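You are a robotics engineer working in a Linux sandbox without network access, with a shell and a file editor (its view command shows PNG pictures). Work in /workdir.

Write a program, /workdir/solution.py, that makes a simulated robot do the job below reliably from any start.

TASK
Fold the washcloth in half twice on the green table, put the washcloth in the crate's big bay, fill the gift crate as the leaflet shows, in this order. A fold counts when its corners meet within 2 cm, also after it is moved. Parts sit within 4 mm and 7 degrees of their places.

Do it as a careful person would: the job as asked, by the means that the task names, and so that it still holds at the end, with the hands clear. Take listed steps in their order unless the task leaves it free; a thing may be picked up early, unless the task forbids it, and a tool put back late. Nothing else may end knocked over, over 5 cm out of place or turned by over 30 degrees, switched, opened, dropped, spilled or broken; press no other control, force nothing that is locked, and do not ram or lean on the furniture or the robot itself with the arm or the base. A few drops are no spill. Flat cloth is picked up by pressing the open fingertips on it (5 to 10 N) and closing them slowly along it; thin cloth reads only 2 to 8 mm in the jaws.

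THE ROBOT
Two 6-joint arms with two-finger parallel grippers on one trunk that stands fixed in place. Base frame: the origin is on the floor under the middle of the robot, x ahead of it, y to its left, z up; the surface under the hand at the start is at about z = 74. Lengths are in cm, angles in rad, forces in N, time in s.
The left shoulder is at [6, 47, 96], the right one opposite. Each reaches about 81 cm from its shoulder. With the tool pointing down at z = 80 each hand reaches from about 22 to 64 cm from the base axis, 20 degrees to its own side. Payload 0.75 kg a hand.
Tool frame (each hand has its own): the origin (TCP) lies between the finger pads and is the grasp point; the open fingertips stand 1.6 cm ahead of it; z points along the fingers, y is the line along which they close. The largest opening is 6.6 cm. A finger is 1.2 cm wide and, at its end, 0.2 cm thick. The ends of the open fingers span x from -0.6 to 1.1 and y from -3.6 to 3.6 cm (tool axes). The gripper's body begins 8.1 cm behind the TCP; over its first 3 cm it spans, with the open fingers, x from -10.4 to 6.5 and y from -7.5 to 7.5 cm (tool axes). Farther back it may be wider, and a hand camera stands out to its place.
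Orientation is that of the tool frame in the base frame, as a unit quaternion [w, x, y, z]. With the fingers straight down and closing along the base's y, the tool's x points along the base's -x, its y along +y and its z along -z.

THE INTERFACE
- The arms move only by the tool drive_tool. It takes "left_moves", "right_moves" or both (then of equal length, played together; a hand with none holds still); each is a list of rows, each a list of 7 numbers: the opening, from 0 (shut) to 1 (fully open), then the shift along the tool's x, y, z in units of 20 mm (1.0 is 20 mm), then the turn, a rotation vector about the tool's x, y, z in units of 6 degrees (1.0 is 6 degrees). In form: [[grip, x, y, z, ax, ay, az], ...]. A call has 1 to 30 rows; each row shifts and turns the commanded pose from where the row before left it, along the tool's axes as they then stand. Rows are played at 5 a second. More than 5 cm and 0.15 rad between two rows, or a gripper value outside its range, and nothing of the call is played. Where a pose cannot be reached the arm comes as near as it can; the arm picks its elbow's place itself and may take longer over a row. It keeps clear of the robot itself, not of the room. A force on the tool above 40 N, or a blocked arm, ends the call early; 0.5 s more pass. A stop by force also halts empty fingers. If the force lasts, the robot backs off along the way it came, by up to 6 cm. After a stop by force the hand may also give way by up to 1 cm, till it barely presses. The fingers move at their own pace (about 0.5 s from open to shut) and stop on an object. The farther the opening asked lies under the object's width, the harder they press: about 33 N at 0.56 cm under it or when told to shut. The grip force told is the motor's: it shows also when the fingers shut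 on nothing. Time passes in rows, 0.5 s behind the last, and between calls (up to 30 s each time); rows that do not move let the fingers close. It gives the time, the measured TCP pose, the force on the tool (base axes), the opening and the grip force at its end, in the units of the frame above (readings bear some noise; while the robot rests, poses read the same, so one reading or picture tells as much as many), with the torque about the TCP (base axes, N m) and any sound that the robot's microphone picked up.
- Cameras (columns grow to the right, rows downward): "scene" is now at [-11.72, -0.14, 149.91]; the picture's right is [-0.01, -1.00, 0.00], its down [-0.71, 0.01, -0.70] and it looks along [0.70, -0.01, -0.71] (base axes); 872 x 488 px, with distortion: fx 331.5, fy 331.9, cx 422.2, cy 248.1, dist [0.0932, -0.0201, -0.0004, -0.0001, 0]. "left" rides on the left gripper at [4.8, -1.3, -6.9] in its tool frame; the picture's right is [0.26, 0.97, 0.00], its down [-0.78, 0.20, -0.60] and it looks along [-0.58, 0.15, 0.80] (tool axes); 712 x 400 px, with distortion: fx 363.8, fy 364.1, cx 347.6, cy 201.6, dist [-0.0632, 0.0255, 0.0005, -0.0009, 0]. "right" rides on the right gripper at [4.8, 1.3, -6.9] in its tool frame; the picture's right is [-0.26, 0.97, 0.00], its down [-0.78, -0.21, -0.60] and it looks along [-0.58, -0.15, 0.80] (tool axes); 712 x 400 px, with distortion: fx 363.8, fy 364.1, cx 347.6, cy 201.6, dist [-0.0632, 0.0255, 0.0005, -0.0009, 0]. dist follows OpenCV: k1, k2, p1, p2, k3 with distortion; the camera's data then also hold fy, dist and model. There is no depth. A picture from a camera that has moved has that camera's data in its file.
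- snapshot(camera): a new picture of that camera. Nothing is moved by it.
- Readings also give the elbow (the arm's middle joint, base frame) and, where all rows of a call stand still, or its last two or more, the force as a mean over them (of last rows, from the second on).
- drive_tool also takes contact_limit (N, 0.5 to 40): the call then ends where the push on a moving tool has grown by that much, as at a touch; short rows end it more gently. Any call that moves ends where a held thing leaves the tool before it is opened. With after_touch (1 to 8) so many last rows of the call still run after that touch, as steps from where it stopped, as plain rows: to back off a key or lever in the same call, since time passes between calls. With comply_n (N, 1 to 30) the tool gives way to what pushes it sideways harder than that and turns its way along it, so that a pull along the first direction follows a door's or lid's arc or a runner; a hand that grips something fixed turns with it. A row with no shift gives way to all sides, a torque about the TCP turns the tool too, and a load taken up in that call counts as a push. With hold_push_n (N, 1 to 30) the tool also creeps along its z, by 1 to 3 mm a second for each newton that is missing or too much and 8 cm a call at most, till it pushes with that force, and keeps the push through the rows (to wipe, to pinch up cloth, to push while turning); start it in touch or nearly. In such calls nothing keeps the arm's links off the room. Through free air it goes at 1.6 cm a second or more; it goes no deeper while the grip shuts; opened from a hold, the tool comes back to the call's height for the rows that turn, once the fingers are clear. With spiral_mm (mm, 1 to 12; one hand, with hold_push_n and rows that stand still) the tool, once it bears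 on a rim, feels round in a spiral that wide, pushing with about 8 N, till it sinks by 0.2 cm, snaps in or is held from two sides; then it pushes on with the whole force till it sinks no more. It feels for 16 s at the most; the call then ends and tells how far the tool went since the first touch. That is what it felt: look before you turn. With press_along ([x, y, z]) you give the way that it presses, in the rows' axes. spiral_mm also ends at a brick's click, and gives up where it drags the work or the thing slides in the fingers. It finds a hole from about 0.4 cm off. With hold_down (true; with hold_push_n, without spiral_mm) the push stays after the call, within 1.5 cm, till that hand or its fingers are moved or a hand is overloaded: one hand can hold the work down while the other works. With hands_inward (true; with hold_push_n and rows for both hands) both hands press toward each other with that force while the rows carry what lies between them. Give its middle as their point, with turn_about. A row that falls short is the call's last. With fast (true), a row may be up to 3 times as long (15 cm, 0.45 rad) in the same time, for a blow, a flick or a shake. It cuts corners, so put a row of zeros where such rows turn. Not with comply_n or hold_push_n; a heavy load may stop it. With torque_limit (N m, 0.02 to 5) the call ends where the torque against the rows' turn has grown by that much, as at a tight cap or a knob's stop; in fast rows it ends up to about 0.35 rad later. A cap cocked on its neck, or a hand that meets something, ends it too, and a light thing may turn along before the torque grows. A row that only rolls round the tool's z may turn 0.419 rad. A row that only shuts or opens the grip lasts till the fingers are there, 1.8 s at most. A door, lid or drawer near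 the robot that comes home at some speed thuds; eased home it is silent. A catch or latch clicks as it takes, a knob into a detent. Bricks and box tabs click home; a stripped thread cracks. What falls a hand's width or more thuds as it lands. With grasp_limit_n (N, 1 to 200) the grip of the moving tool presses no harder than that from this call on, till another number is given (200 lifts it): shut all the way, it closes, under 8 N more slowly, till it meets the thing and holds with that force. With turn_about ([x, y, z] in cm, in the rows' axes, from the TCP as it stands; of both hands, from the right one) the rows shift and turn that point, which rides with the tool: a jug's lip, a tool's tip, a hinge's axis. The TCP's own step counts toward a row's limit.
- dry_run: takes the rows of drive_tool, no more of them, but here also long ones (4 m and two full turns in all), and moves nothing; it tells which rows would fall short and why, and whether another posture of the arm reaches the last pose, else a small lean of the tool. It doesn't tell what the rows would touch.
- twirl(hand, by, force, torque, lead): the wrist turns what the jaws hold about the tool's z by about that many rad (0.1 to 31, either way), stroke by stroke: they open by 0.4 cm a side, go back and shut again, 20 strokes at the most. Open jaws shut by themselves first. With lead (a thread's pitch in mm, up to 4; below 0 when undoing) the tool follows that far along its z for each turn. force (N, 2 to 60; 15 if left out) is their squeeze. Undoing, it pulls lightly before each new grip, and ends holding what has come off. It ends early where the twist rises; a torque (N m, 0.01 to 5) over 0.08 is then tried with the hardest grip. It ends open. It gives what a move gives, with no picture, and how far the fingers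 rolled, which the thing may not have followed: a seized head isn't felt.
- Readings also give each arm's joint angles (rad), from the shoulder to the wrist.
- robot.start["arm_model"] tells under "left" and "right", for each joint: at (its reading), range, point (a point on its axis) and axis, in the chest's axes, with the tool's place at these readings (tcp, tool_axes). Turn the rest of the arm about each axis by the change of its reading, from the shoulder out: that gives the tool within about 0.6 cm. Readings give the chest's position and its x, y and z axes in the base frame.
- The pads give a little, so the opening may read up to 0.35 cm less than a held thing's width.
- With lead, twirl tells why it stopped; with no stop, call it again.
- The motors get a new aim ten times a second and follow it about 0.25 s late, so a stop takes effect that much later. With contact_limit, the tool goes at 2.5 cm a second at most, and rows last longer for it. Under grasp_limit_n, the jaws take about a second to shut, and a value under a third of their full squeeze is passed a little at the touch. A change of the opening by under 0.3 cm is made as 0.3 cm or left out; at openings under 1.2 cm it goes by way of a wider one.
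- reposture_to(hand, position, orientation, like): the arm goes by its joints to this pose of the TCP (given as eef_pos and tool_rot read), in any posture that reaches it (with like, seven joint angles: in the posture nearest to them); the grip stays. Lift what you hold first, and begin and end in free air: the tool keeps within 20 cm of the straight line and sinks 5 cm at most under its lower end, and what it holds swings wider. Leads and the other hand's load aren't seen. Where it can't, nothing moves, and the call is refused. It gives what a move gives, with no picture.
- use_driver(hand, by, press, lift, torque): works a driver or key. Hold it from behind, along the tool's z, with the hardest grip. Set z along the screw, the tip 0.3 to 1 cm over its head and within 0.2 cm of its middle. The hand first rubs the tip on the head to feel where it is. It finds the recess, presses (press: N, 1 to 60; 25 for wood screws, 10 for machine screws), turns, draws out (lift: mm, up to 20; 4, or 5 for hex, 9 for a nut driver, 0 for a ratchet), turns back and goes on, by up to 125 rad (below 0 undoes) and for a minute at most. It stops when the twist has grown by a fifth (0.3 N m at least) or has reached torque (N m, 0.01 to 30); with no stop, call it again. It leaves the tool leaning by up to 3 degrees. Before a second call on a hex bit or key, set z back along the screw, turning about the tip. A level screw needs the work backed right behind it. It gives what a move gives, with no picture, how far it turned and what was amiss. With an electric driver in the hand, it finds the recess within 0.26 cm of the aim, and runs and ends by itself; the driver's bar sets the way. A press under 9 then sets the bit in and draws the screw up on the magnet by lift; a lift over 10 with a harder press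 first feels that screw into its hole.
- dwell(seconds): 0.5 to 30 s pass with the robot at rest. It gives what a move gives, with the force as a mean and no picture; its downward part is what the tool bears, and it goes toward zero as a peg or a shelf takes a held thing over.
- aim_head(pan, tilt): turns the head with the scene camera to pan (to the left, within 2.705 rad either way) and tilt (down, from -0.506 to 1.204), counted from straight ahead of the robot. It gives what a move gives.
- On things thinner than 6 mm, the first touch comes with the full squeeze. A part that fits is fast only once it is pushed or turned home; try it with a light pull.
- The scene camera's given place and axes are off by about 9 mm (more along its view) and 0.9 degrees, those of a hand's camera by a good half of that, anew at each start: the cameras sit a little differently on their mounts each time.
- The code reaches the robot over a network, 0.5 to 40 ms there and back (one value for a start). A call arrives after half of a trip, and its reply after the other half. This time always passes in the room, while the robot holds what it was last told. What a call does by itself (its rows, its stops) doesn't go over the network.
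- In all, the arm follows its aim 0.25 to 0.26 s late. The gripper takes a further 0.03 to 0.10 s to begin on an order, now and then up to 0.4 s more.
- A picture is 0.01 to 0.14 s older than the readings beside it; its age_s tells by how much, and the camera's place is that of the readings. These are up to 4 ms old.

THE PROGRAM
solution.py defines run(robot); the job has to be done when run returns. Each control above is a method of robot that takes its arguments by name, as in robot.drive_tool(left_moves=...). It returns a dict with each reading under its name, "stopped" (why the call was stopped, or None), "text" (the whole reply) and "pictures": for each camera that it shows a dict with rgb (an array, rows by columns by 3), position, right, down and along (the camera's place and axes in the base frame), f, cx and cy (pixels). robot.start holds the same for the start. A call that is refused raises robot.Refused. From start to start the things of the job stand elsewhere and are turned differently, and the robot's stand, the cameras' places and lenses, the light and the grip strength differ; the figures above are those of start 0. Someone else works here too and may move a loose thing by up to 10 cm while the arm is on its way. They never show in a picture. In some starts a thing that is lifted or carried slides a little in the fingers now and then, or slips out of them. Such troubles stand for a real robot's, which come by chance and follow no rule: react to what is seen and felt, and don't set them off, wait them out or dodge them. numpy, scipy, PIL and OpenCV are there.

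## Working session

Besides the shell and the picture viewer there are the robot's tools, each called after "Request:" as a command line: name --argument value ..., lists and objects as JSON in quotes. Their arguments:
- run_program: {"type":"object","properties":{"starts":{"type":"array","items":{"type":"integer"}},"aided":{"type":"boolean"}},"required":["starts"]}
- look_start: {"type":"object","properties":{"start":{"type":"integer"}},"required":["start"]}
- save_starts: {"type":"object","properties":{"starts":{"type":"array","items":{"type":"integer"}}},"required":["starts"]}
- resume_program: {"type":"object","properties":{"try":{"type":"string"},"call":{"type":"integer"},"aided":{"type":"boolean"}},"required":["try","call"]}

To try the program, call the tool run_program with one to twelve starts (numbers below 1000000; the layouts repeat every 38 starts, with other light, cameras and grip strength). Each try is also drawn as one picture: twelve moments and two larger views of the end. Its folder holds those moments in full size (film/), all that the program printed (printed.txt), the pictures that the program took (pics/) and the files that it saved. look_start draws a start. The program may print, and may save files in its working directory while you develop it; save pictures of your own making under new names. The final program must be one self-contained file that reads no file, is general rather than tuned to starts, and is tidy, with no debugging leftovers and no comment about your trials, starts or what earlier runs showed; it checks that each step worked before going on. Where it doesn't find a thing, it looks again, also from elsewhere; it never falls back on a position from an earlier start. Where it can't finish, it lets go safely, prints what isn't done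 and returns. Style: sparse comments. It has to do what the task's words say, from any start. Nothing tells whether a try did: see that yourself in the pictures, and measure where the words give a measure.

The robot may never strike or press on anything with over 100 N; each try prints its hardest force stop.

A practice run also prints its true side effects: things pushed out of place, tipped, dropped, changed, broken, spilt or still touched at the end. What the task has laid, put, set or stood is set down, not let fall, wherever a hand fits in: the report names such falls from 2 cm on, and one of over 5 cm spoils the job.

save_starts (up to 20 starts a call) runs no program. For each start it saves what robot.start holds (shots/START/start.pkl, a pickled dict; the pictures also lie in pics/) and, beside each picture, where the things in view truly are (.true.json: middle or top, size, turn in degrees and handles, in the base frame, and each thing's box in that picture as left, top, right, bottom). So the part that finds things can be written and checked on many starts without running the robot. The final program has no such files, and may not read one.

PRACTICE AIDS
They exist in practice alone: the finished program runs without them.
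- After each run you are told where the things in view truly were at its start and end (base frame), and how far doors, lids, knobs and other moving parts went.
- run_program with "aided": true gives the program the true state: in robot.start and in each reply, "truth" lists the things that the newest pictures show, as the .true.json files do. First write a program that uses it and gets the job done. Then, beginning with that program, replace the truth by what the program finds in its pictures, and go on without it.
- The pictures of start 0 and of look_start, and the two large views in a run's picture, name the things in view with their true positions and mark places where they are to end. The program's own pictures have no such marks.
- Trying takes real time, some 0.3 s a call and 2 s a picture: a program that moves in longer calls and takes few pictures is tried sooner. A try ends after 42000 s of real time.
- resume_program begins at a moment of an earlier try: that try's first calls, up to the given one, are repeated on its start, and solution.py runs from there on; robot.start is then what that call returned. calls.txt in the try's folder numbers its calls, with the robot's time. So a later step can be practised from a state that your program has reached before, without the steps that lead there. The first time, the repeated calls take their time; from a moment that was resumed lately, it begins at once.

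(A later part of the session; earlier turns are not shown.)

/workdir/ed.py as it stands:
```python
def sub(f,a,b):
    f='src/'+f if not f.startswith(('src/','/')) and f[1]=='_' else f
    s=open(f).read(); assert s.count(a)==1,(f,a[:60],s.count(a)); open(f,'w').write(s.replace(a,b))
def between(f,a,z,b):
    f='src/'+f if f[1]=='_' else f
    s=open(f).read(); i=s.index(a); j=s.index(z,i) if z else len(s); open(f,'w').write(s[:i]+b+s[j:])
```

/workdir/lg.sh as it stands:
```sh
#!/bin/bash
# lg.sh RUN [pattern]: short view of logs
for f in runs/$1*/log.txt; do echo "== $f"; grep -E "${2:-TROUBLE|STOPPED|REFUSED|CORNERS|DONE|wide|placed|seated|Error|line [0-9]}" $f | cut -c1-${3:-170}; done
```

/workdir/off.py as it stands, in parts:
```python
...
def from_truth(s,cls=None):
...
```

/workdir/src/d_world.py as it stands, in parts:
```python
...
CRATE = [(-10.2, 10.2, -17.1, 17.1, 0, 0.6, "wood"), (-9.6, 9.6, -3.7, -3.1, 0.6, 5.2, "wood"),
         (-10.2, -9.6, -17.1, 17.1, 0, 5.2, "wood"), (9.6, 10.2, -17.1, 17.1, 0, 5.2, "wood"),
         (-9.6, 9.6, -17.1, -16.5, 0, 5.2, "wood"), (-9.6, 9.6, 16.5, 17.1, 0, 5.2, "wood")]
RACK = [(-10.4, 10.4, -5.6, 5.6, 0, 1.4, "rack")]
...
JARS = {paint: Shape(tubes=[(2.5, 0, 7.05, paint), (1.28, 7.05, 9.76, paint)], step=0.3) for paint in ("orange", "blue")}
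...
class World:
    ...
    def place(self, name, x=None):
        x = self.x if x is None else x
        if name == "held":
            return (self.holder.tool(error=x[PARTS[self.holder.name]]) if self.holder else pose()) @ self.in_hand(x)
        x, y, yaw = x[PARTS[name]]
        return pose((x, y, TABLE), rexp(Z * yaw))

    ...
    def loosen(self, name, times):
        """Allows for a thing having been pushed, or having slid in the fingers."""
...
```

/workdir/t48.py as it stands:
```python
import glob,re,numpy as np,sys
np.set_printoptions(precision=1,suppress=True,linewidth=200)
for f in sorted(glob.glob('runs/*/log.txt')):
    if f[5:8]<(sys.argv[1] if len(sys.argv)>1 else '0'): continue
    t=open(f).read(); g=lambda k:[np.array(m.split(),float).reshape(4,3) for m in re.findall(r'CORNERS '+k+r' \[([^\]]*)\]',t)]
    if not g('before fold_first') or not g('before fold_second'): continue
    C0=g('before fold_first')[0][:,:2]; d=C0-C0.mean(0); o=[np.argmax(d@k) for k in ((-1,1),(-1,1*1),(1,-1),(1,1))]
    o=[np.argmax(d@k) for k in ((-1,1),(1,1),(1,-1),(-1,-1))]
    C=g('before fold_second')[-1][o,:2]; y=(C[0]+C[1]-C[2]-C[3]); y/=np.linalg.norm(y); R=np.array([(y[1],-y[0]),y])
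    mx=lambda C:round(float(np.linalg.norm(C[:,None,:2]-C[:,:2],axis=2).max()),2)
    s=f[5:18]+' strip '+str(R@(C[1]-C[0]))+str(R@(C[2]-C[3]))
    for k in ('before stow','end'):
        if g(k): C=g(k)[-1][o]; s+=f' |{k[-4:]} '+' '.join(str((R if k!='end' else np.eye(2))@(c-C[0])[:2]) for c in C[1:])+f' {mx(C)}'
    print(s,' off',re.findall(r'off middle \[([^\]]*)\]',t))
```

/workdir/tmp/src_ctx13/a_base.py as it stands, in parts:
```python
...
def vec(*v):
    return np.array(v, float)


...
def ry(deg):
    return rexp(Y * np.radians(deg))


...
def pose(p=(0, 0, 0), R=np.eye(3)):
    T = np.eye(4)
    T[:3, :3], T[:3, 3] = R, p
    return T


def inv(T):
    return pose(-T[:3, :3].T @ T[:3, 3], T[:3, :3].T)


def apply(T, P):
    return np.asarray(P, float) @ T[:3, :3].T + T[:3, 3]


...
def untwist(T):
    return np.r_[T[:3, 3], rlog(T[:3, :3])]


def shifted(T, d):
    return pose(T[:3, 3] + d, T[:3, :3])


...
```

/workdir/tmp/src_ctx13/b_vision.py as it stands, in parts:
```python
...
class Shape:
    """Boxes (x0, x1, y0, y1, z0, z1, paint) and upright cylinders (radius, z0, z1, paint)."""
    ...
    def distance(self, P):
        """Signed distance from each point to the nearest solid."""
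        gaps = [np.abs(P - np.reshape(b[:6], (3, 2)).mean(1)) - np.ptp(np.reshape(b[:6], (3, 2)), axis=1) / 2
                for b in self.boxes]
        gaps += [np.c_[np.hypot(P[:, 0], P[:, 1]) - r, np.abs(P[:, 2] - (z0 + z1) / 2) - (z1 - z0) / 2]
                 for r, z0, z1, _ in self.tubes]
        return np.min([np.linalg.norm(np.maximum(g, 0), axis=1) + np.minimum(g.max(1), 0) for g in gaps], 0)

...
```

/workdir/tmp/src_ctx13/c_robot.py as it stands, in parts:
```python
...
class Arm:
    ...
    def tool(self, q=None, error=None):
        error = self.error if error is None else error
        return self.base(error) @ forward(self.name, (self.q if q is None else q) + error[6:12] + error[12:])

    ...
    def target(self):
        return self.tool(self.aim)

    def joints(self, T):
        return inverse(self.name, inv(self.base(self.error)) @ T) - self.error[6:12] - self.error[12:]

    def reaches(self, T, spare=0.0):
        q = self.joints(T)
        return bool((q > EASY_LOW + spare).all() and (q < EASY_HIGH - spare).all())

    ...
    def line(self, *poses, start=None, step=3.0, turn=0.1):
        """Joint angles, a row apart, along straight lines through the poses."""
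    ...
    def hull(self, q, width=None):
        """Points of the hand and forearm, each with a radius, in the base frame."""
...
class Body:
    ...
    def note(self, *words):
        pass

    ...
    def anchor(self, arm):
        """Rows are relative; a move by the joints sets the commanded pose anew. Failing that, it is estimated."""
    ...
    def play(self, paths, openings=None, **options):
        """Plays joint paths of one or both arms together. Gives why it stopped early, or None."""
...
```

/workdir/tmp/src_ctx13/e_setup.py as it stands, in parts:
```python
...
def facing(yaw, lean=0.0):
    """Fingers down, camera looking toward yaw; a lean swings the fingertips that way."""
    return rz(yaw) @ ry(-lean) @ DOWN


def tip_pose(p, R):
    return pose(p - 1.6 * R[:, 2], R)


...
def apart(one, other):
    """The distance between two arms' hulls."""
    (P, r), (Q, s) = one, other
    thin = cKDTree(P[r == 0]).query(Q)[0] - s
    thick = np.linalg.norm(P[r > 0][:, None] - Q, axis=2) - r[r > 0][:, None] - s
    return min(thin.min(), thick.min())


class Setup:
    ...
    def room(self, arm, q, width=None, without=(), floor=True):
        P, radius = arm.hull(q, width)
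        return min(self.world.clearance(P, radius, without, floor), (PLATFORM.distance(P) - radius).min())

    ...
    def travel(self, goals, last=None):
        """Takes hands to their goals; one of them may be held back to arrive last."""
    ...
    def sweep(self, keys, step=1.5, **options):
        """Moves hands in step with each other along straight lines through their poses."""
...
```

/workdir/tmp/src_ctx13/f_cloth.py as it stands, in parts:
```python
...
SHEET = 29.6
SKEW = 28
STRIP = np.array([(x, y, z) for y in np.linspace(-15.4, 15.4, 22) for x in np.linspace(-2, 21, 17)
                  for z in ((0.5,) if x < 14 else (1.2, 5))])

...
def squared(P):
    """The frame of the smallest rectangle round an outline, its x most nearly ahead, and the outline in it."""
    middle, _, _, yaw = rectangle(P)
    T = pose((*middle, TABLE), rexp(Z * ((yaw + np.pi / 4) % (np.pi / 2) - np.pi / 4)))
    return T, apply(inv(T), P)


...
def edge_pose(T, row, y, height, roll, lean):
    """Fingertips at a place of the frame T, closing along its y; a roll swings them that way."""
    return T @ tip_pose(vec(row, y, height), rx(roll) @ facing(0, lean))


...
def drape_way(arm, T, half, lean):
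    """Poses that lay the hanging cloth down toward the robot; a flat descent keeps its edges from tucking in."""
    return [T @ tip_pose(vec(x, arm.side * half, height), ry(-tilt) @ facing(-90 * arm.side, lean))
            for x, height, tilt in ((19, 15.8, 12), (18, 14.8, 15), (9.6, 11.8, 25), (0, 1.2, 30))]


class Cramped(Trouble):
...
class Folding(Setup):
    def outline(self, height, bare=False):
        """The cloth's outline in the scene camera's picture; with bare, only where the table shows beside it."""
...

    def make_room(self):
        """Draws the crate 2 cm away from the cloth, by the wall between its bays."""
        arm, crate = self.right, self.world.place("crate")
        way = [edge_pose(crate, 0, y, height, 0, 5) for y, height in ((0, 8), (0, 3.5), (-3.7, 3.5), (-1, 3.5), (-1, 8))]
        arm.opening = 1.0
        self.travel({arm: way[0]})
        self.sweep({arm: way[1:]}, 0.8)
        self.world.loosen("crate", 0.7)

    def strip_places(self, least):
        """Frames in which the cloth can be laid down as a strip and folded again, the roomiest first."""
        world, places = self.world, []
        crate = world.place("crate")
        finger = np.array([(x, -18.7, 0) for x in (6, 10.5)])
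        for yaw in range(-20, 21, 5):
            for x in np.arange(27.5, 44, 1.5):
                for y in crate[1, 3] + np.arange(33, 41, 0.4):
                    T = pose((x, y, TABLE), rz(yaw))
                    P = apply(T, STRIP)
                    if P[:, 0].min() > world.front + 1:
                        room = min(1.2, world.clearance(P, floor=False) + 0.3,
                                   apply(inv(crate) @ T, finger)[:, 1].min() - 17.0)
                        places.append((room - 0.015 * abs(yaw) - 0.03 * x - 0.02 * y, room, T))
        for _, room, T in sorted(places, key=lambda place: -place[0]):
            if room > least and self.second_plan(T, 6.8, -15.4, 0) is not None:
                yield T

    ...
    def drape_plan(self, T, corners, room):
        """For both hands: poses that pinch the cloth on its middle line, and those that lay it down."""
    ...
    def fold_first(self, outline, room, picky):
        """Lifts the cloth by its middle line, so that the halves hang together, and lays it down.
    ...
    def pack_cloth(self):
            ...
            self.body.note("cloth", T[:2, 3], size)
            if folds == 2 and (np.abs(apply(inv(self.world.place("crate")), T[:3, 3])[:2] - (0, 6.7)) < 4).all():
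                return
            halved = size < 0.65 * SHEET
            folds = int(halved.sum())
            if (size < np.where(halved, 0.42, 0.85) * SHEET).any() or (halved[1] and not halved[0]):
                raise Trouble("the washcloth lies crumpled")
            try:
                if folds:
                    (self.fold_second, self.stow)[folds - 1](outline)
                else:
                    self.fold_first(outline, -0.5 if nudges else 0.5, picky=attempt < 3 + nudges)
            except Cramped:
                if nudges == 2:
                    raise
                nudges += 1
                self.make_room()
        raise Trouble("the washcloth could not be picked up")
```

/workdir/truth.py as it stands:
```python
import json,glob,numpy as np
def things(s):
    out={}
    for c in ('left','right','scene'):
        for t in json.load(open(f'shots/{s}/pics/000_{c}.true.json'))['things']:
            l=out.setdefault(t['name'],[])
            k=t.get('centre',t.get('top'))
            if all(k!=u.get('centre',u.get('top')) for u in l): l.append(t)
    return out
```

View /workdir/runs/080_start48/film.png

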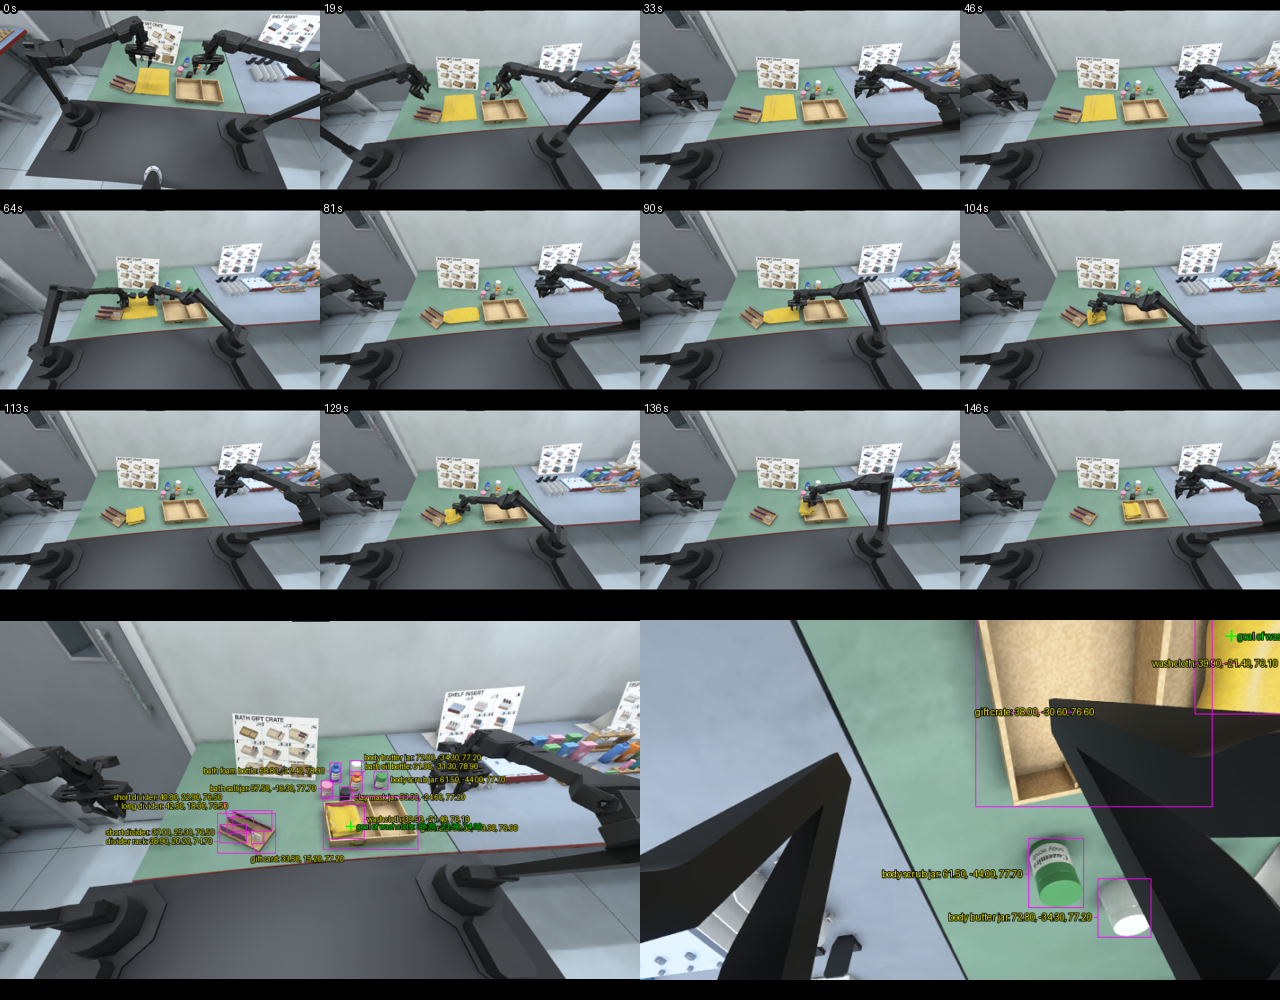

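```bash
cd /workdir && python3 t48.py 069 | cut -c1-200; ls runs/080_start48/pics/*.png | tr '\n' ' ' | sed 's#runs/080_start48/pics/##g'; cat pics.py; cat runs/080_start48/calls.txt | sed -n 20,46p | cut -c1-120
```

```text
069_start59/l strip [1.3 1.2][0.5 1.1] |stow [1.3 1.2] [1.5 0.2] [ 1.2 -0.6] 1.8 |end [ 0.7 -0.2] [ 1.2 -0.8] [ 1.3 -2. ] 2.39  off ['0.05 0.31']
069_start63/l strip [1.2 0.9][0.8 1.2] |stow [1.1 0.9] [1.3 0.3] [ 0.6 -0.6] 1.58 |end [0.8 0.4] [1.1 0.4] [ 1.4 -0.3] 1.43  off ['0.25 0.35']
071_start43/l strip [1.1 1.2][0.8 1.2] |stow [1.1 1.2] [1.3 0.5] [0.5 0.1] 1.64 |end [ 0.7 -0.4] [ 0.8 -1.6] [ 0.1 -2.4] 2.4  off ['0.15 0.44']
071_start49/l strip [1.1 1. ][0.9 1.2] |stow [1.1 1. ] [0.2 3.1] [0.  1.5] 3.1 |end [0.8 0.3] [0.4 1.9] [0.1 0.3] 1.94  off ['-0.01  0.31']
071_start51/l strip [0.6 1. ][0.4 1.2] |stow [0.7 1. ] [0.1 1.1] [-0.2 -0.3] 1.56 |end [0.6 0.3] [0.4 0.2] [ 0.3 -1.3] 1.63  off ['0.07 0.05']
073_start42/l strip [1.3 1. ][0.3 1.3] |stow [1.3 1. ] [0.3 1.9] [0.4 0.1] 1.92 |end [0.1 0.5] [-0.7  1. ] [-0.5 -0.7] 1.71  off ['0.39 0.23']
073_start81/l strip [1.3 1.2][0.7 1.1] |stow [1.3 1.1] [1.4 1.5] [0.7 0.6] 2.06 |end [ 1.2 -1.3] [ 1.3 -1. ] [ 0.5 -2. ] 2.06  off ['0.15 0.49']
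073_start87/l strip [1.1 1. ][0.8 1.2] |stow [1.1 1.1] [0.7 1.7] [0.5 0.7] 1.8 |end [1.3 0.9] [1.  1.5] [0.6 0.6] 1.8  off ['-0.07  0.38']
073_start97/l strip [0.7 1.2][0.6 1.4] |stow [0.8 1.2] [0.2 2. ] [-0.1  0.8] 2.02 |end [ 0.  -0.2] [-0.3  0. ] [-0.4 -1. ] 1.08  off ['0.18 0.54']
075_start119/ strip [1.2 1.1][0.7 1.1] |stow [1. 1.] [1. 1.] [ 0.5 -0.2] 1.42 |end [0.9 0.6] [0.6 0.6] [ 0.3 -0.2] 1.08  off ['0.23 0.38']
075_start125/ strip [0.4 1.1][0.4 1.4] |stow [0.4 1.2] [-0.4  1.4] [-0.8 -0.1] 1.72 |end [-0.5 -0.3] [-1.4 -0.1] [-1.1 -1.2] 1.63  off ['-0.13  0.2 ']
075_start135/ strip [1.2 1.2][0.8 1.2] |stow [1.2 1.1] [1.  1.2] [0.2 0.1] 1.63 |end [ 1.  -0.1] [ 0.9 -0.1] [ 0.1 -1. ] 1.27  off ['0.22 0.42']
075_start80/l strip [1.2 0.8][0.5 1.2] |stow [1.2 0.8] [0.1 1.5] [ 0.3 -0.4] 1.92 |end [0.1 0. ] [-0.7  0.1] [-0.5 -1.4] 1.52  off ['0.38 0.09']
080_start38/l strip [1.2 1.2][1.  1.1] |stow [1.3 0.9] [0.5 1.8] [0.1 0.3] 1.87 |end [ 0.6 -0.9] [ 0.2 -0.5] [ 0.3 -2.1] 2.12  off ['0.02 0.36']
080_start39/l strip [1.5 1.1][0.8 1.1] |stow [1.5 1. ] [0.2 1.3] [-0.4 -0. ] 2.15 |end [1.5 0.4] [0.7 0.4] [ 0.3 -0.8] 1.7  off ['0.37 0.01']
080_start48/l strip [3.3 1.3][0.9 1.1] |stow [1.9 1.2] [3.  1.9] [2.3 0.9] 3.56 |end [2. 0.] [ 3.3 -0.1] [ 3.1 -1. ] 3.3  off ['0.06 0.08']
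080_start65/l strip [1.1 0.9][0.8 1.1] |stow [1.  1.1] [0.7 0.9] [-1.7 -0.1] 2.95 |end [1.3 0.9] [ 1.2 -0.2] [ 0.2 -0.6] 1.86  off ['0.1 0.3']
000_left.png 000_right.png 000_scene.png 004_left.png 005_right.png 008_scene.png 010_left.png 011_right.png 014_left.png 015_right.png 018_left.png 019_right.png 023_left.png 026_scene.png 027_scene.png 032_scene.png 033_scene.png 038_scene.png 047_scene.png 054_scene.png 055_scene.png 060_scene.png 068_scene.png 070_scene.png 072_scene.png 074_scene.png 078_scene.png 079_scene.png 084_scene.png 092_scene.png 093_scene.png 095_scene.png 097_scene.png 100_scene.png 101_scene.png import sys,glob,cv2
from dev import grid
# pics.py run cols scale names...
run=sorted(glob.glob('runs/'+sys.argv[1]+'*'))[0]; n=int(sys.argv[2]); k=float(sys.argv[3])
fs=[]
for a in sys.argv[4:] or ['']:
    crop=None
    if ':' in a: a,c=a.split(':'); crop=list(map(int,c.split(',')))
    for f in sorted(glob.glob(f'{run}/{a}.png' if '/' in a else f'{run}/pics/*{a}*.png')): fs.append((f,crop))
ims=[]
for f,c in fs:
    im=cv2.imread(f)
    if c: im=im[c[1]:c[3],c[0]:c[2]]
    im=cv2.resize(im,None,fx=k,fy=k,interpolation=cv2.INTER_AREA if k<1 else cv2.INTER_CUBIC)
    cv2.putText(im,f.split('/')[-1][:-4],(3,14),0,.45,(0,0,255),1); ims.append(im)
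grid(ims,n); print(len(ims))
20 33.0 s drive_tool
21 33.0 s snapshot
22 34.2 s snapshot
23 38.9 s drive_tool
24 43.7 s drive_tool
25 45.7 s drive_tool
26 45.7 s snapshot
27 46.1 s snapshot
28 52.3 s drive_tool
29 53.1 s drive_tool
30 53.9 s drive_tool
31 53.9 s snapshot
32 55.6 s drive_tool
33 56.9 s drive_tool
34 64.5 s drive_tool
35 65.6 s drive_tool
36 66.4 s reposture_to
37 67.1 s reposture_to
38 68.6 s drive_tool
39 68.6 s snapshot
40 70.9 s drive_tool
41 75.3 s drive_tool
42 77.1 s drive_tool
43 81.3 s drive_tool
44 81.4 s snapshot
45 84.7 s snapshot
46 88.9 s drive_tool
```

```bash
cd /workdir && python3 pics.py 080_start48 2 1.6 033_scene:220,160,620,360 038_scene:220,160,620,360 047_scene:220,160,620,360 054_scene:220,160,620,360 060_scene:220,160,620,360 078_scene:220,160,620,360
```

```text
6
```

View /workdir/tmp/m.png

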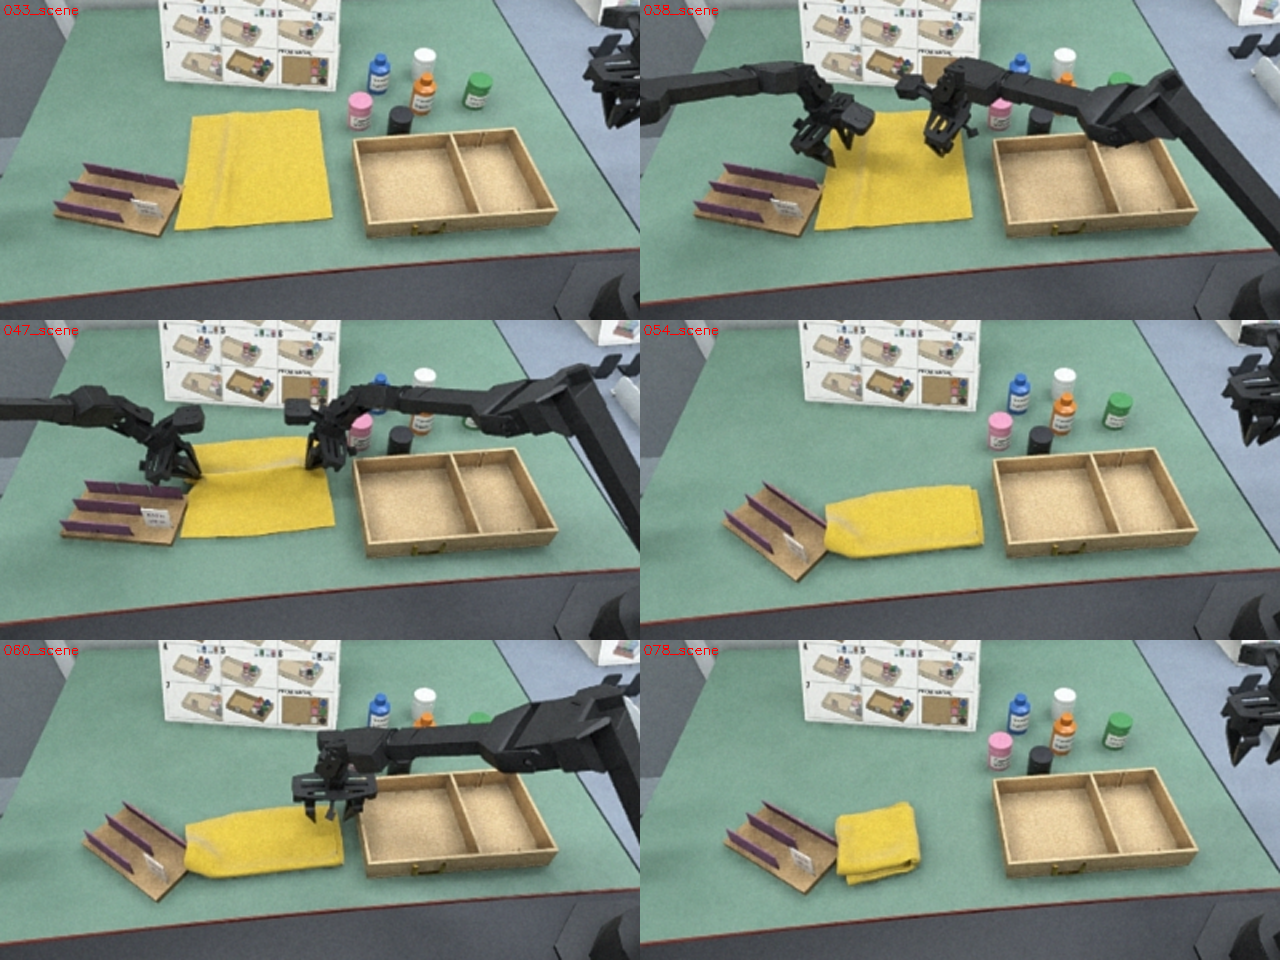

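```bash
cd /workdir && cat > t56.py <<'EOF'
from off import *
rows=[]
for s in range(38):
    job,t=from_truth(s); w=job.world
    C=np.array(t['washcloth'][0]['own_corners']); 
    P=np.vstack([np.linspace(a,b,60) for a,b in zip(C,np.roll(C,-1,0))]); P[:,2]=74.5
    out=[]
    for name,(S,T) in [('rack',(Shape(RACK),w.place('rack'))),('crate',(Shape(CRATE),w.place('crate')))]+[(k,(JARS[k],pose(p))) for k,p in w.jars.items()]:
        Q=apply(T,S.hull); Q=Q[Q[:,2]<76]
        poly=C[:,:2].astype(np.float32)
        d=min(-cv2.pointPolygonTest(poly,(float(q[0]),float(q[1])),True) for q in Q)
        out.append((round(d,1),name))
    rows.append((out[0][0],s,sorted(out)[:3]))
for r in sorted(rows)[:24]: print(r)
EOF
python3 t56.py; python3 pics.py 080_start48 2 3 010_left:200,60,420,220 014_left:250,60,470,220 018_left:200,60,420,220 033_scene:280,230,400,320
```

```text
(-1.0, 10, [(-1.0, 'rack'), (5.3, 'crate'), (6.3, 'pink')])
(-1.0, 20, [(-1.0, 'rack'), (4.7, 'crate'), (7.1, 'pink')])
(-0.6, 14, [(-0.6, 'rack'), (5.1, 'crate'), (8.8, 'pink')])
(-0.5, 27, [(-0.5, 'rack'), (2.7, 'blue'), (5.2, 'crate')])
(-0.3, 0, [(-0.3, 'rack'), (4.8, 'crate'), (8.1, 'black')])
(-0.3, 33, [(-0.3, 'rack'), (3.3, 'crate'), (4.2, 'white')])
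(0.2, 11, [(0.2, 'rack'), (4.8, 'crate'), (6.1, 'blue')])
(0.6, 32, [(0.6, 'rack'), (5.0, 'crate'), (6.1, 'pink')])
(1.5, 30, [(1.5, 'rack'), (2.8, 'crate'), (3.7, 'white')])
(1.7, 13, [(1.7, 'rack'), (3.0, 'crate'), (9.7, 'white')])
(1.9, 15, [(1.9, 'rack'), (3.7, 'crate'), (10.8, 'pink')])
(2.0, 19, [(2.0, 'rack'), (4.1, 'crate'), (7.6, 'blue')])
(2.2, 21, [(2.2, 'rack'), (2.5, 'white'), (5.3, 'crate')])
(2.3, 1, [(2.3, 'rack'), (3.5, 'crate'), (9.5, 'white')])
(2.6, 29, [(2.6, 'rack'), (4.5, 'crate'), (5.7, 'white')])
(2.6, 34, [(2.0, 'crate'), (2.2, 'white'), (2.6, 'rack')])
(3.0, 4, [(3.0, 'rack'), (3.2, 'blue'), (3.2, 'crate')])
(3.2, 5, [(2.5, 'pink'), (3.0, 'white'), (3.2, 'rack')])
(3.3, 31, [(3.0, 'blue'), (3.3, 'crate'), (3.3, 'rack')])
(3.4, 25, [(3.4, 'rack'), (5.2, 'crate'), (7.0, 'white')])
(3.5, 23, [(3.5, 'rack'), (5.0, 'crate'), (5.7, 'blue')])
(4.4, 24, [(3.7, 'crate'), (4.4, 'rack'), (5.3, 'pink')])
(4.9, 6, [(3.2, 'pink'), (3.9, 'crate'), (4.1, 'white')])
(5.3, 16, [(4.5, 'crate'), (5.3, 'rack'), (5.9, 'blue')])
4
```

```bash
cd /workdir && python3 pics.py 080_start48 2 0.9 010_left 014_left 018_left 023_left
```

```text
4
```

View /workdir/tmp/m.png

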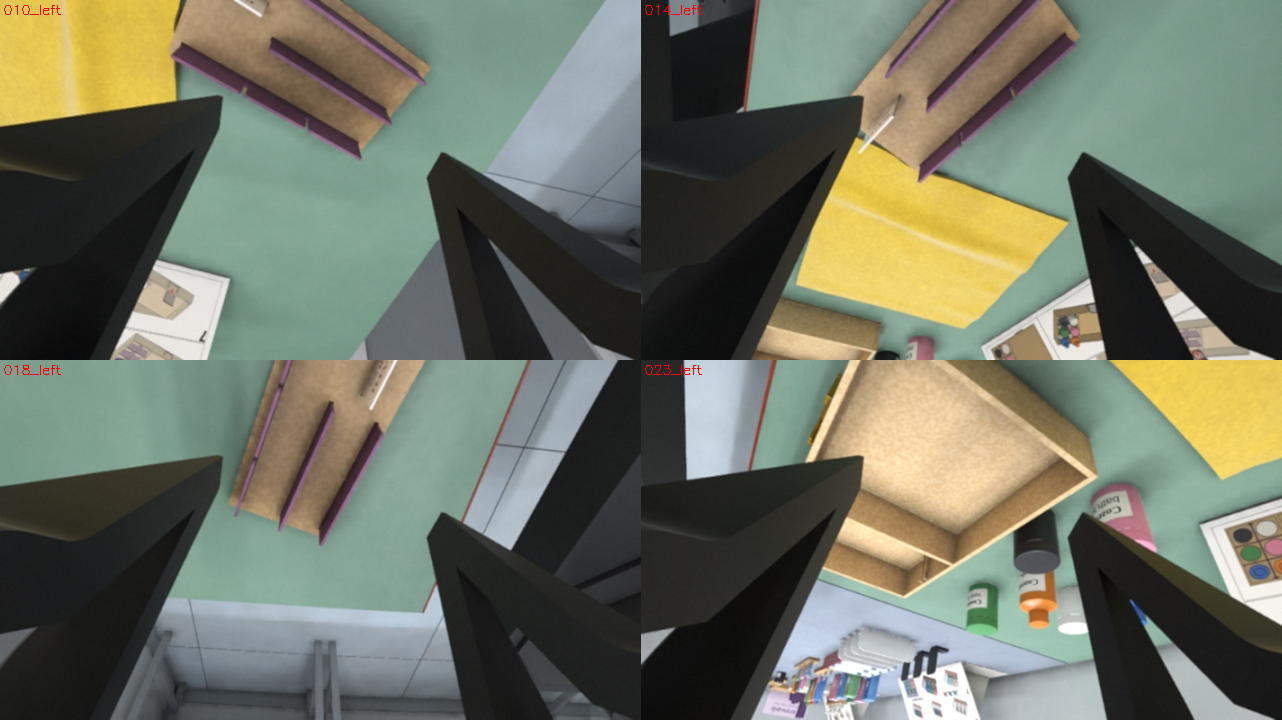

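```bash
cd /workdir
ls runs/080_start65/pics/*scene.png | tr '\n' ' ' | sed 's#runs/080_start65/pics/##g'; python3 pics.py 080_start65 3 1.9 054_scene:320,200,540,340 063_scene:320,200,540,340 069_scene:320,200,540,340 077_scene:320,200,540,340 079_scene:320,200,540,340 088_scene:320,200,540,340 10:320,200,540,340
```

```text
000_scene.png 008_scene.png 026_scene.png 027_scene.png 032_scene.png 033_scene.png 038_scene.png 047_scene.png 054_scene.png 055_scene.png 060_scene.png 061_scene.png 066_scene.png 074_scene.png 076_scene.png 079_scene.png 081_scene.png 086_scene.png 087_scene.png 090_scene.png 098_scene.png 099_scene.png 101_scene.png 103_scene.png 106_scene.png 107_scene.png 7
```

View /workdir/tmp/m.png

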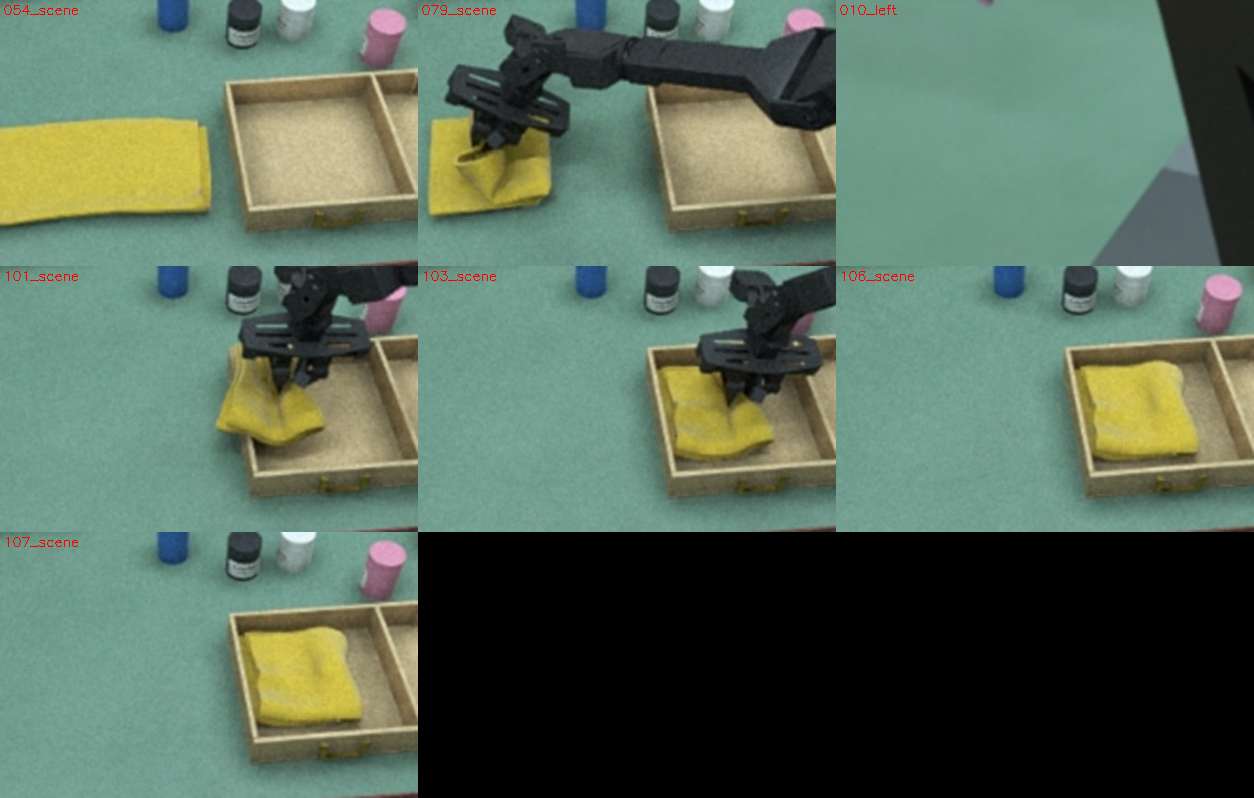

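```bash
cd /workdir && python3 pics.py 080_start65 3 2.0 060_scene:270,200,480,330 066_scene:270,200,480,330 074_scene:270,200,480,330 076_scene:270,200,480,330 081_scene:270,200,480,330 086_scene:270,200,480,330;  ./lg.sh 075 "crease|trailing|REL|drawn|CORNERS before stow" 200
```

```text
6
== runs/075_start119/log.txt
053 drawn [ 0.03  2.12  0.    0.    0.   -0.02] 1.08 -15.40 0.08 15.43
055 crease high -0.69 15.33
057 crease high -0.24 15.33
060 crease low -0.08 0.12
062 crease low 0.66 0.90
064 crease last 0.79 16.18
068 CORNERS before stow [45.7 12.5 74.3 46.2 12.3 76.1 46.6 13.6 75.4 46.6 13.6 74.8] xy [0.54 1.42 1.42 1.36 1.36 0.  ] 3d 1.88
082 trailing [ 7.86 29.12  1.3 ] 19.63
084 REL held [ 8.37 15.3   1.  ] top [-0.1 -0.3  2.2] 3rd [0.5 0.6 2.1] 2nd [0.9 0.6 0.7] xy 1.35 3d 2.24 w 1.07
088 REL end [ 8.37 15.3   1.  ] top [ 0.3 -0.2  2.3] 3rd [0.6 0.6 2.1] 2nd [0.9 0.6 0.7] xy 1.08 3d 2.33 w 6.37
== runs/075_start125/log.txt
055 drawn [-0.02  2.71  0.    0.    0.   -0.02] 1.13 -15.49 0.02 15.51
057 crease high -0.23 15.30
060 crease low nan 0.05
062 crease low nan 0.75
064 crease last nan 16.25
068 CORNERS before stow [54.5 10.9 74.3 53.7 11.  76.4 54.4 12.4 75.4 55.1 12.  74.8] xy [0.81 1.5  1.25 1.57 1.72 0.81] 3d 2.35
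082 trailing [ 7.77 29.01  1.3 ] 20.12
084 REL held [ 9.12 16.72  3.  ] top [-1.59 -1.11  1.3 ] 3rd [-1.4  -0.11  1.5 ] 2nd [-0.5 -0.3  0.5] xy 1.94 3d 2.34 w 1.12
088 REL end [ 9.12 16.72  3.  ] top [-1.09 -1.21  1.2 ] 3rd [-1.4  -0.11  1.5 ] 2nd [-0.5 -0.3  0.5] xy 1.63 3d 2.05 w 6.37
== runs/075_start135/log.txt
050 drawn [ 0.15  2.45  0.    0.    0.   -0.05] 1.10 -15.55 0.04 15.36
052 crease high -0.65 15.22
054 crease high -0.38 15.23
057 crease low -0.06 0.21
059 crease last 0.19 15.44
063 CORNERS before stow [45.8 12.9 74.3 46.  13.  76.2 46.8 14.1 75.4 47.  14.  74.7] xy [0.22 1.56 1.63 1.36 1.41 0.22] 3d 2.06
079 trailing [ 7.73 28.65  1.3 ] 19.73
081 REL held [ 8.26 15.99  1.8 ] top [-0.6 -1.1  1.5] 3rd [ 0.8 -0.1  1.2] 2nd [ 1.  -0.2  0.5] xy 1.84 3d 2.09 w 1.00
085 REL end [ 8.26 15.99  1.8 ] top [ 0.1 -1.   1.5] 3rd [ 0.9 -0.1  1.2] 2nd [ 1.  -0.1  0.5] xy 1.27 3d 1.81 w 6.40
== runs/075_start80/log.txt
054 drawn [-0.11 -0.2   0.    0.    0.   -0.01] 1.05 -15.38 0.01 15.16
056 crease high -0.64 15.15
058 crease high -0.38 15.15
061 crease low -0.23 0.12
063 crease low 0.55 0.90
065 crease last 0.90 16.13
069 CORNERS before stow [45.4 11.9 74.3 45.7 11.5 76.2 45.4 13.4 75.4 46.5 12.8 74.8] xy [0.5  1.5  1.42 1.92 1.53 1.25] 3d 2.08
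084 trailing [ 7.87 30.13  1.3 ] 20.87
086 REL held [ 9.16 15.64  1.  ] top [-0.62 -1.49  1.8 ] 3rd [-0.7   0.11  1.1 ] 2nd [0.  0.  0.5] xy 1.62 3d 2.42 w 1.06
090 REL end [ 9.16 15.64  1.  ] top [-0.52 -1.39  1.8 ] 3rd [-0.7   0.11  1.1 ] 2nd [ 0.1 -0.   0.5] xy 1.52 3d 2.33 w 6.36
```

View /workdir/tmp/m.png

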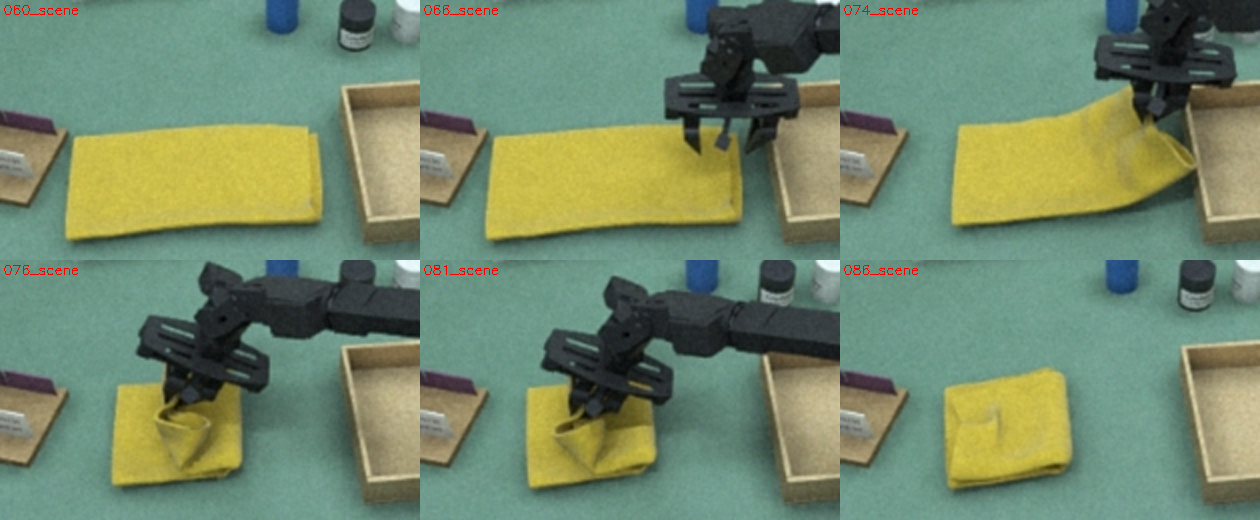

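```bash
cd /workdir && python3 - <<'EOF'
from ed import *
between('src/f_cloth.py' if 0 else 'f_cloth.py','    def make_room(self):','    def strip_places','''    def rack_gap(self, outline):
        return Shape(RACK).distance(apply(inv(self.world.place("rack")), outline))

    def shift_rack(self, outline):
        """Slides the rack 3 cm away from the cloth, on which it may stand; the other hand holds the cloth down."""
        body, rack = self.body, self.world.place("rack")
        pin = outline[np.argmin(self.rack_gap(outline))] - 22 * Y
        poses = {self.left: rack @ tip_pose(vec(7, 1.7, 1.4), facing(90, 5)), self.right: tip_pose(pin, facing(0, 10))}
        self.left.opening = self.right.opening = 3.0
        self.travel({arm: shifted(T, 6 * Z) for arm, T in poses.items()})
        if not self.sweep({arm: [T] for arm, T in poses.items()}, 0.8):
            slide = self.left.line(shifted(poses[self.left], 3.3 * Y), step=0.4)
            body.play({self.left: [self.left.aim] * 4 + slide, self.right: [self.right.aim]}, hold_push_n=5)
        body.note("slid", [untwist(inv(T) @ arm.tool()) for arm, T in poses.items()])
        self.sweep({arm: [shifted(arm.target(), 6 * Z)] for arm in poses})
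        for arm in poses:
            body.anchor(arm)
        self.world.loosen("rack", 1)

    def shift_crate(self):
        """Draws the crate 2 cm away from the cloth, by the wall between its bays."""
        arm, crate = self.right, self.world.place("crate")
        way = [edge_pose(crate, 0, y, height, 0, 5) for y, height in ((0, 8), (0, 3.5), (-4.9, 3.5), (-1, 3.5), (-1, 8))]
        arm.opening = 1.0
        self.travel({arm: way[0]})
        self.sweep({arm: way[1:]}, 0.8)
        self.world.loosen("crate", 0.7)

''')
sub('f_cloth.py','''            try:
                if folds:
                    (self.fold_second, self.stow)[folds - 1](outline)
                else:
                    self.fold_first(outline, -0.5 if nudges else 0.5, picky=attempt < 3 + nudges)
            except Cramped:
                if nudges == 2:
                    raise
                nudges += 1
                self.make_room()
''','''            gap = self.rack_gap(outline).min()
            try:
                if folds:
                    (self.fold_second, self.stow)[folds - 1](outline)
                elif gap < 0.7 and nudges < 2:
                    raise Cramped("the rack stands on the washcloth")
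                else:
                    self.fold_first(outline, (0.5, 0.2, -0.5, -0.5)[nudges], picky=attempt < 3 + nudges)
            except Cramped:
                if nudges == 3:
                    raise
                if not folds and gap < (0.7 if nudges else 4):
                    self.shift_rack(outline)
                else:
                    self.shift_crate()
                nudges += 1
''')
sub('f_cloth.py','''    return [T @ tip_pose(vec(x, arm.side * half, height), ry(-tilt) @ facing(-90 * arm.side, lean))
            for x, height, tilt in ((19, 15.8, 12), (18, 14.8, 15), (9.6, 11.8, 25), (0, 1.2, 30))]''','''    return [T @ tip_pose(vec(x, arm.side * half, height), ry(-tilt) @ facing(-90 * arm.side, lean))
            for x, height, tilt in DRAPE]''')
sub('f_cloth.py','''SKEW = 28
''','''SKEW = 28
DRAPE = ((19, 15.8, 12), (18, 14.8, 15), (9.6, 11.8, 50), (4.3, 6, 55), (0, 1.2, 30))
''')
EOF
cat t21.py; cat > t57.py <<'EOF'
from off import *
import src.f_cloth as F
from multiprocessing import Pool
def one(s):
    job,t=from_truth(s,Job); w=job.world
    C=np.array(t['washcloth'][0]['own_corners']); P=np.vstack([np.linspace(a,b,60) for a,b in zip(C,np.roll(C,-1,0))])
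    T,Q=squared(P); corners=np.array([Q[np.argmax(Q[:,:2]@d),:2] for d in ((-1, 1), (-1, -1), (1, -1), (1, 1))])
    out=[]; nudges=0
    while True:
        gap=job.rack_gap(P).min()
        try:
            if gap<.7 and nudges<2: raise Cramped()
            plan=job.drape_plan(T,corners,(.5,.2,-.5,-.5)[nudges]); break
        except Cramped:
            if nudges==3: return s,out,'FAIL'
            if gap<(.7 if nudges else 4):
                rack=w.place('rack'); pin = P[np.argmin(job.rack_gap(P))] - 22 * Y
                poses = {job.left: rack @ tip_pose(vec(7, 1.7, 1.4), facing(90, 5)), job.right: tip_pose(pin, facing(0, 10))}
                out.append(('rack',round(gap,1),[(a.reaches(U) and a.reaches(shifted(U,6*Z)),round(job.room(a,a.joints(shifted(U,Z)),3,(),False),1)) for a,U in poses.items()],round(apart(*(a.hull(a.joints(U),3) for a,U in poses.items())),1)))
                w.x[10]+=2.7
            else: out.append('crate'); w.x[7]-=1.8
            nudges+=1
    U=plan[job.left][1][-1]; V=plan[job.right][1][-1]
    return s,out,((U[:3,3]+V[:3,3])/2).round(1),round(np.degrees(np.arctan2(*(U-V)[:2,3]))),round(np.linalg.norm((U-V)[:3,3]),1)
if __name__=='__main__':
    with Pool(2) as p:
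        for r in p.imap(one,range(38)): print(*r,flush=True)
EOF
time python3 t57.py
```

```text
from off import *
import time
for s in map(int,sys.argv[1:]) if sys.argv[1:] else range(38):
    job,t=from_truth(s,Folding); w=job.world; w.front=w.x[6]-14.8
    C=np.array(t['washcloth'][0]['own_corners']); T,Q=squared(C)
    Q=Q[:,:2]; corners=np.array([Q[np.argmax(Q@d)] for d in ((-1,1),(-1,-1),(1,-1),(1,1))])
    t0=time.time()
    try: plan=job.drape_plan(T,corners)
    except Trouble as e: print(s,e); continue
    L,R=job.arms; a,b=(apply(plan[k][1][-1],1.6*Z) for k in (L,R)); yaw=np.degrees(np.arctan2(*(b-a)[:2]*(1,-1)))
    half=[np.linalg.norm(apply(plan[k][0][0],1.6*Z)[:2]-C.mean(0)[:2]) for k in (L,R)]
    S=pose(vec(*(b+unit(a-b)*half[1])[:2],74),rz(yaw)); p2=job.second_plan(S,6.8,-15.4,0)
    print(s,S[:2,3].round(1),round(yaw),'inset',(14.8-np.array(half)).round(1),'lean',[round(np.degrees(np.arccos(-plan[k][0][0][2,2]))) for k in (L,R)],'cloth %.1f'%w.clearance(apply(S,STRIP),floor=False),'f2',p2 and ('%.1f'%job.room(R,R.joints(p2[0][0]),5.4,floor=False),p2[1],round(float(S[1,3]-p2[2][1,3]),1)),'%.0fs'%(time.time()-t0),end=' | ' if s%2==0 else '\n')multiprocessing.pool.RemoteTraceback: 
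"""
Traceback (most recent call last):
  File "/workdir/t57.py", line 13, in one
    plan=job.drape_plan(T,corners,(.5,.2,-.5,-.5)[nudges]); break
  File "/workdir/src/f_cloth.py", line 210, in drape_plan
    for strip in self.strip_places(room) if all(pinches.values()) else ():
                 ^^^^^^^^^^^^^^^^^^^^^^^^^^^^^^^^^^^^^^^^^^^^^^^^^^^^^^^^
  File "/workdir/src/f_cloth.py", line 178, in strip_places
    if P[:, 0].min() > world.front + 1:
                       ~~~~~~~~~~~~^~~
TypeError: unsupported operand type(s) for +: 'NoneType' and 'int'
"""

The above exception was the direct cause of the following exception:

Traceback (most recent call last):
  File "/workdir/t57.py", line 27, in <module>
    for r in p.imap(one,range(38)): print(*r,flush=True)
             ~~~~~~^^^^^^^^^^^^^^^
TypeError: unsupported operand type(s) for +: 'NoneType' and 'int'

real	0m1.094s
user	0m1.234s
sys	0m0.123s
```

```bash
cd /workdir && sed -i 's/job,t=from_truth(s,Job); w=job.world$/job,t=from_truth(s,Job); w=job.world; w.front=w.x[6]-14.8/' t57.py && time timeout 550 python3 t57.py | sed 's/np.float64//g'
```

```text
0 [('rack', (-0.1), [(True, (0.9)), (True, 3.0)], (11.0))] [31.2  6.9 76.6] 0 22.0
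1 [('rack', (2.3), [(True, (0.9)), (True, 3.0)], (12.8))] [31.2  7.  76.6] 0 21.9
2 [] [31.2 -3.  76.6] 0 21.9
3 [] [31.2 -3.  76.6] 0 21.9
4 [] [34.2 -3.8 76.6] -5 21.9
5 [] [34.2  1.5 76.6] -5 21.9
6 [] [31.2 -3.  76.6] 0 21.9
7 [] [31.2  7.  76.6] 0 21.9
8 [] [31.2  7.  76.6] 0 21.9
9 [] [31.2  6.9 76.5] 0 22.1
10 [('rack', (-0.3), [(True, (0.9)), (True, 3.0)], (10.3))] [31.2  7.  76.6] 0 21.9
11 [('rack', (0.2), [(True, (0.9)), (True, 3.0)], (10.6))] [31.2  7.  76.6] 0 21.9
12 [] [31.2  7.  76.6] 0 21.9
13 [('rack', (1.7), [(True, (0.9)), (False, 3.0)], (12.3))] [32.7  7.7 76.5] 5 22.1
14 [('rack', (-0.3), [(True, (0.9)), (True, 3.0)], (13.0))] [31.2  7.  76.6] 0 21.9
15 [] [34.2  6.5 76.6] 0 22.0
16 [] [31.2  2.  76.6] 0 21.9
17 [] [31.2  7.  76.6] 0 21.9
18 [] [31.2  2.  76.6] 0 21.9
19 [] [31.2  7.  76.6] 0 21.9
20 [('rack', (-0.3), [(True, (0.9)), (True, 3.0)], (11.1))] [31.2  7.  76.6] 0 21.9
21 [] [32.7  7.3 76.5] 5 22.1
22 [] [31.2 -3.  76.6] 0 21.9
23 [] [31.2  7.  76.6] 0 21.9
24 [] [31.2  7.  76.6] 0 21.9
25 [] [31.2 -3.  76.6] 0 21.9
26 [] [31.2 -3.  76.6] 0 21.9
27 [('rack', (-0.3), [(True, (0.9)), (False, 3.0)], (10.7))] [31.2  7.  76.6] 0 21.9
28 [] [31.2  7.  76.6] 0 21.9
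29 [] [31.2  6.9 76.6] 0 22.0
30 [('rack', (1.5), [(True, (0.9)), (True, 3.0)], (12.4))] [31.2  7.  76.6] 0 21.9
31 [] [31.2  7.  76.6] 0 21.9
32 [('rack', (0.6), [(True, (0.9)), (True, 3.0)], (12.5))] [31.2  7.  76.6] 0 21.9
33 [('rack', (0.3), [(True, (0.9)), (True, 3.0)], (10.5))] [31.2  2.  76.6] 0 21.9
34 [] [31.2  6.6 76.6] 0 21.9
35 [] [31.2  2.  76.6] 0 21.9
36 [] [31.2  7.  76.6] 0 21.9
37 [] [31.2  7.  76.6] 0 21.9
real	0m59.658s
user	1m56.020s
sys	0m0.143s
```

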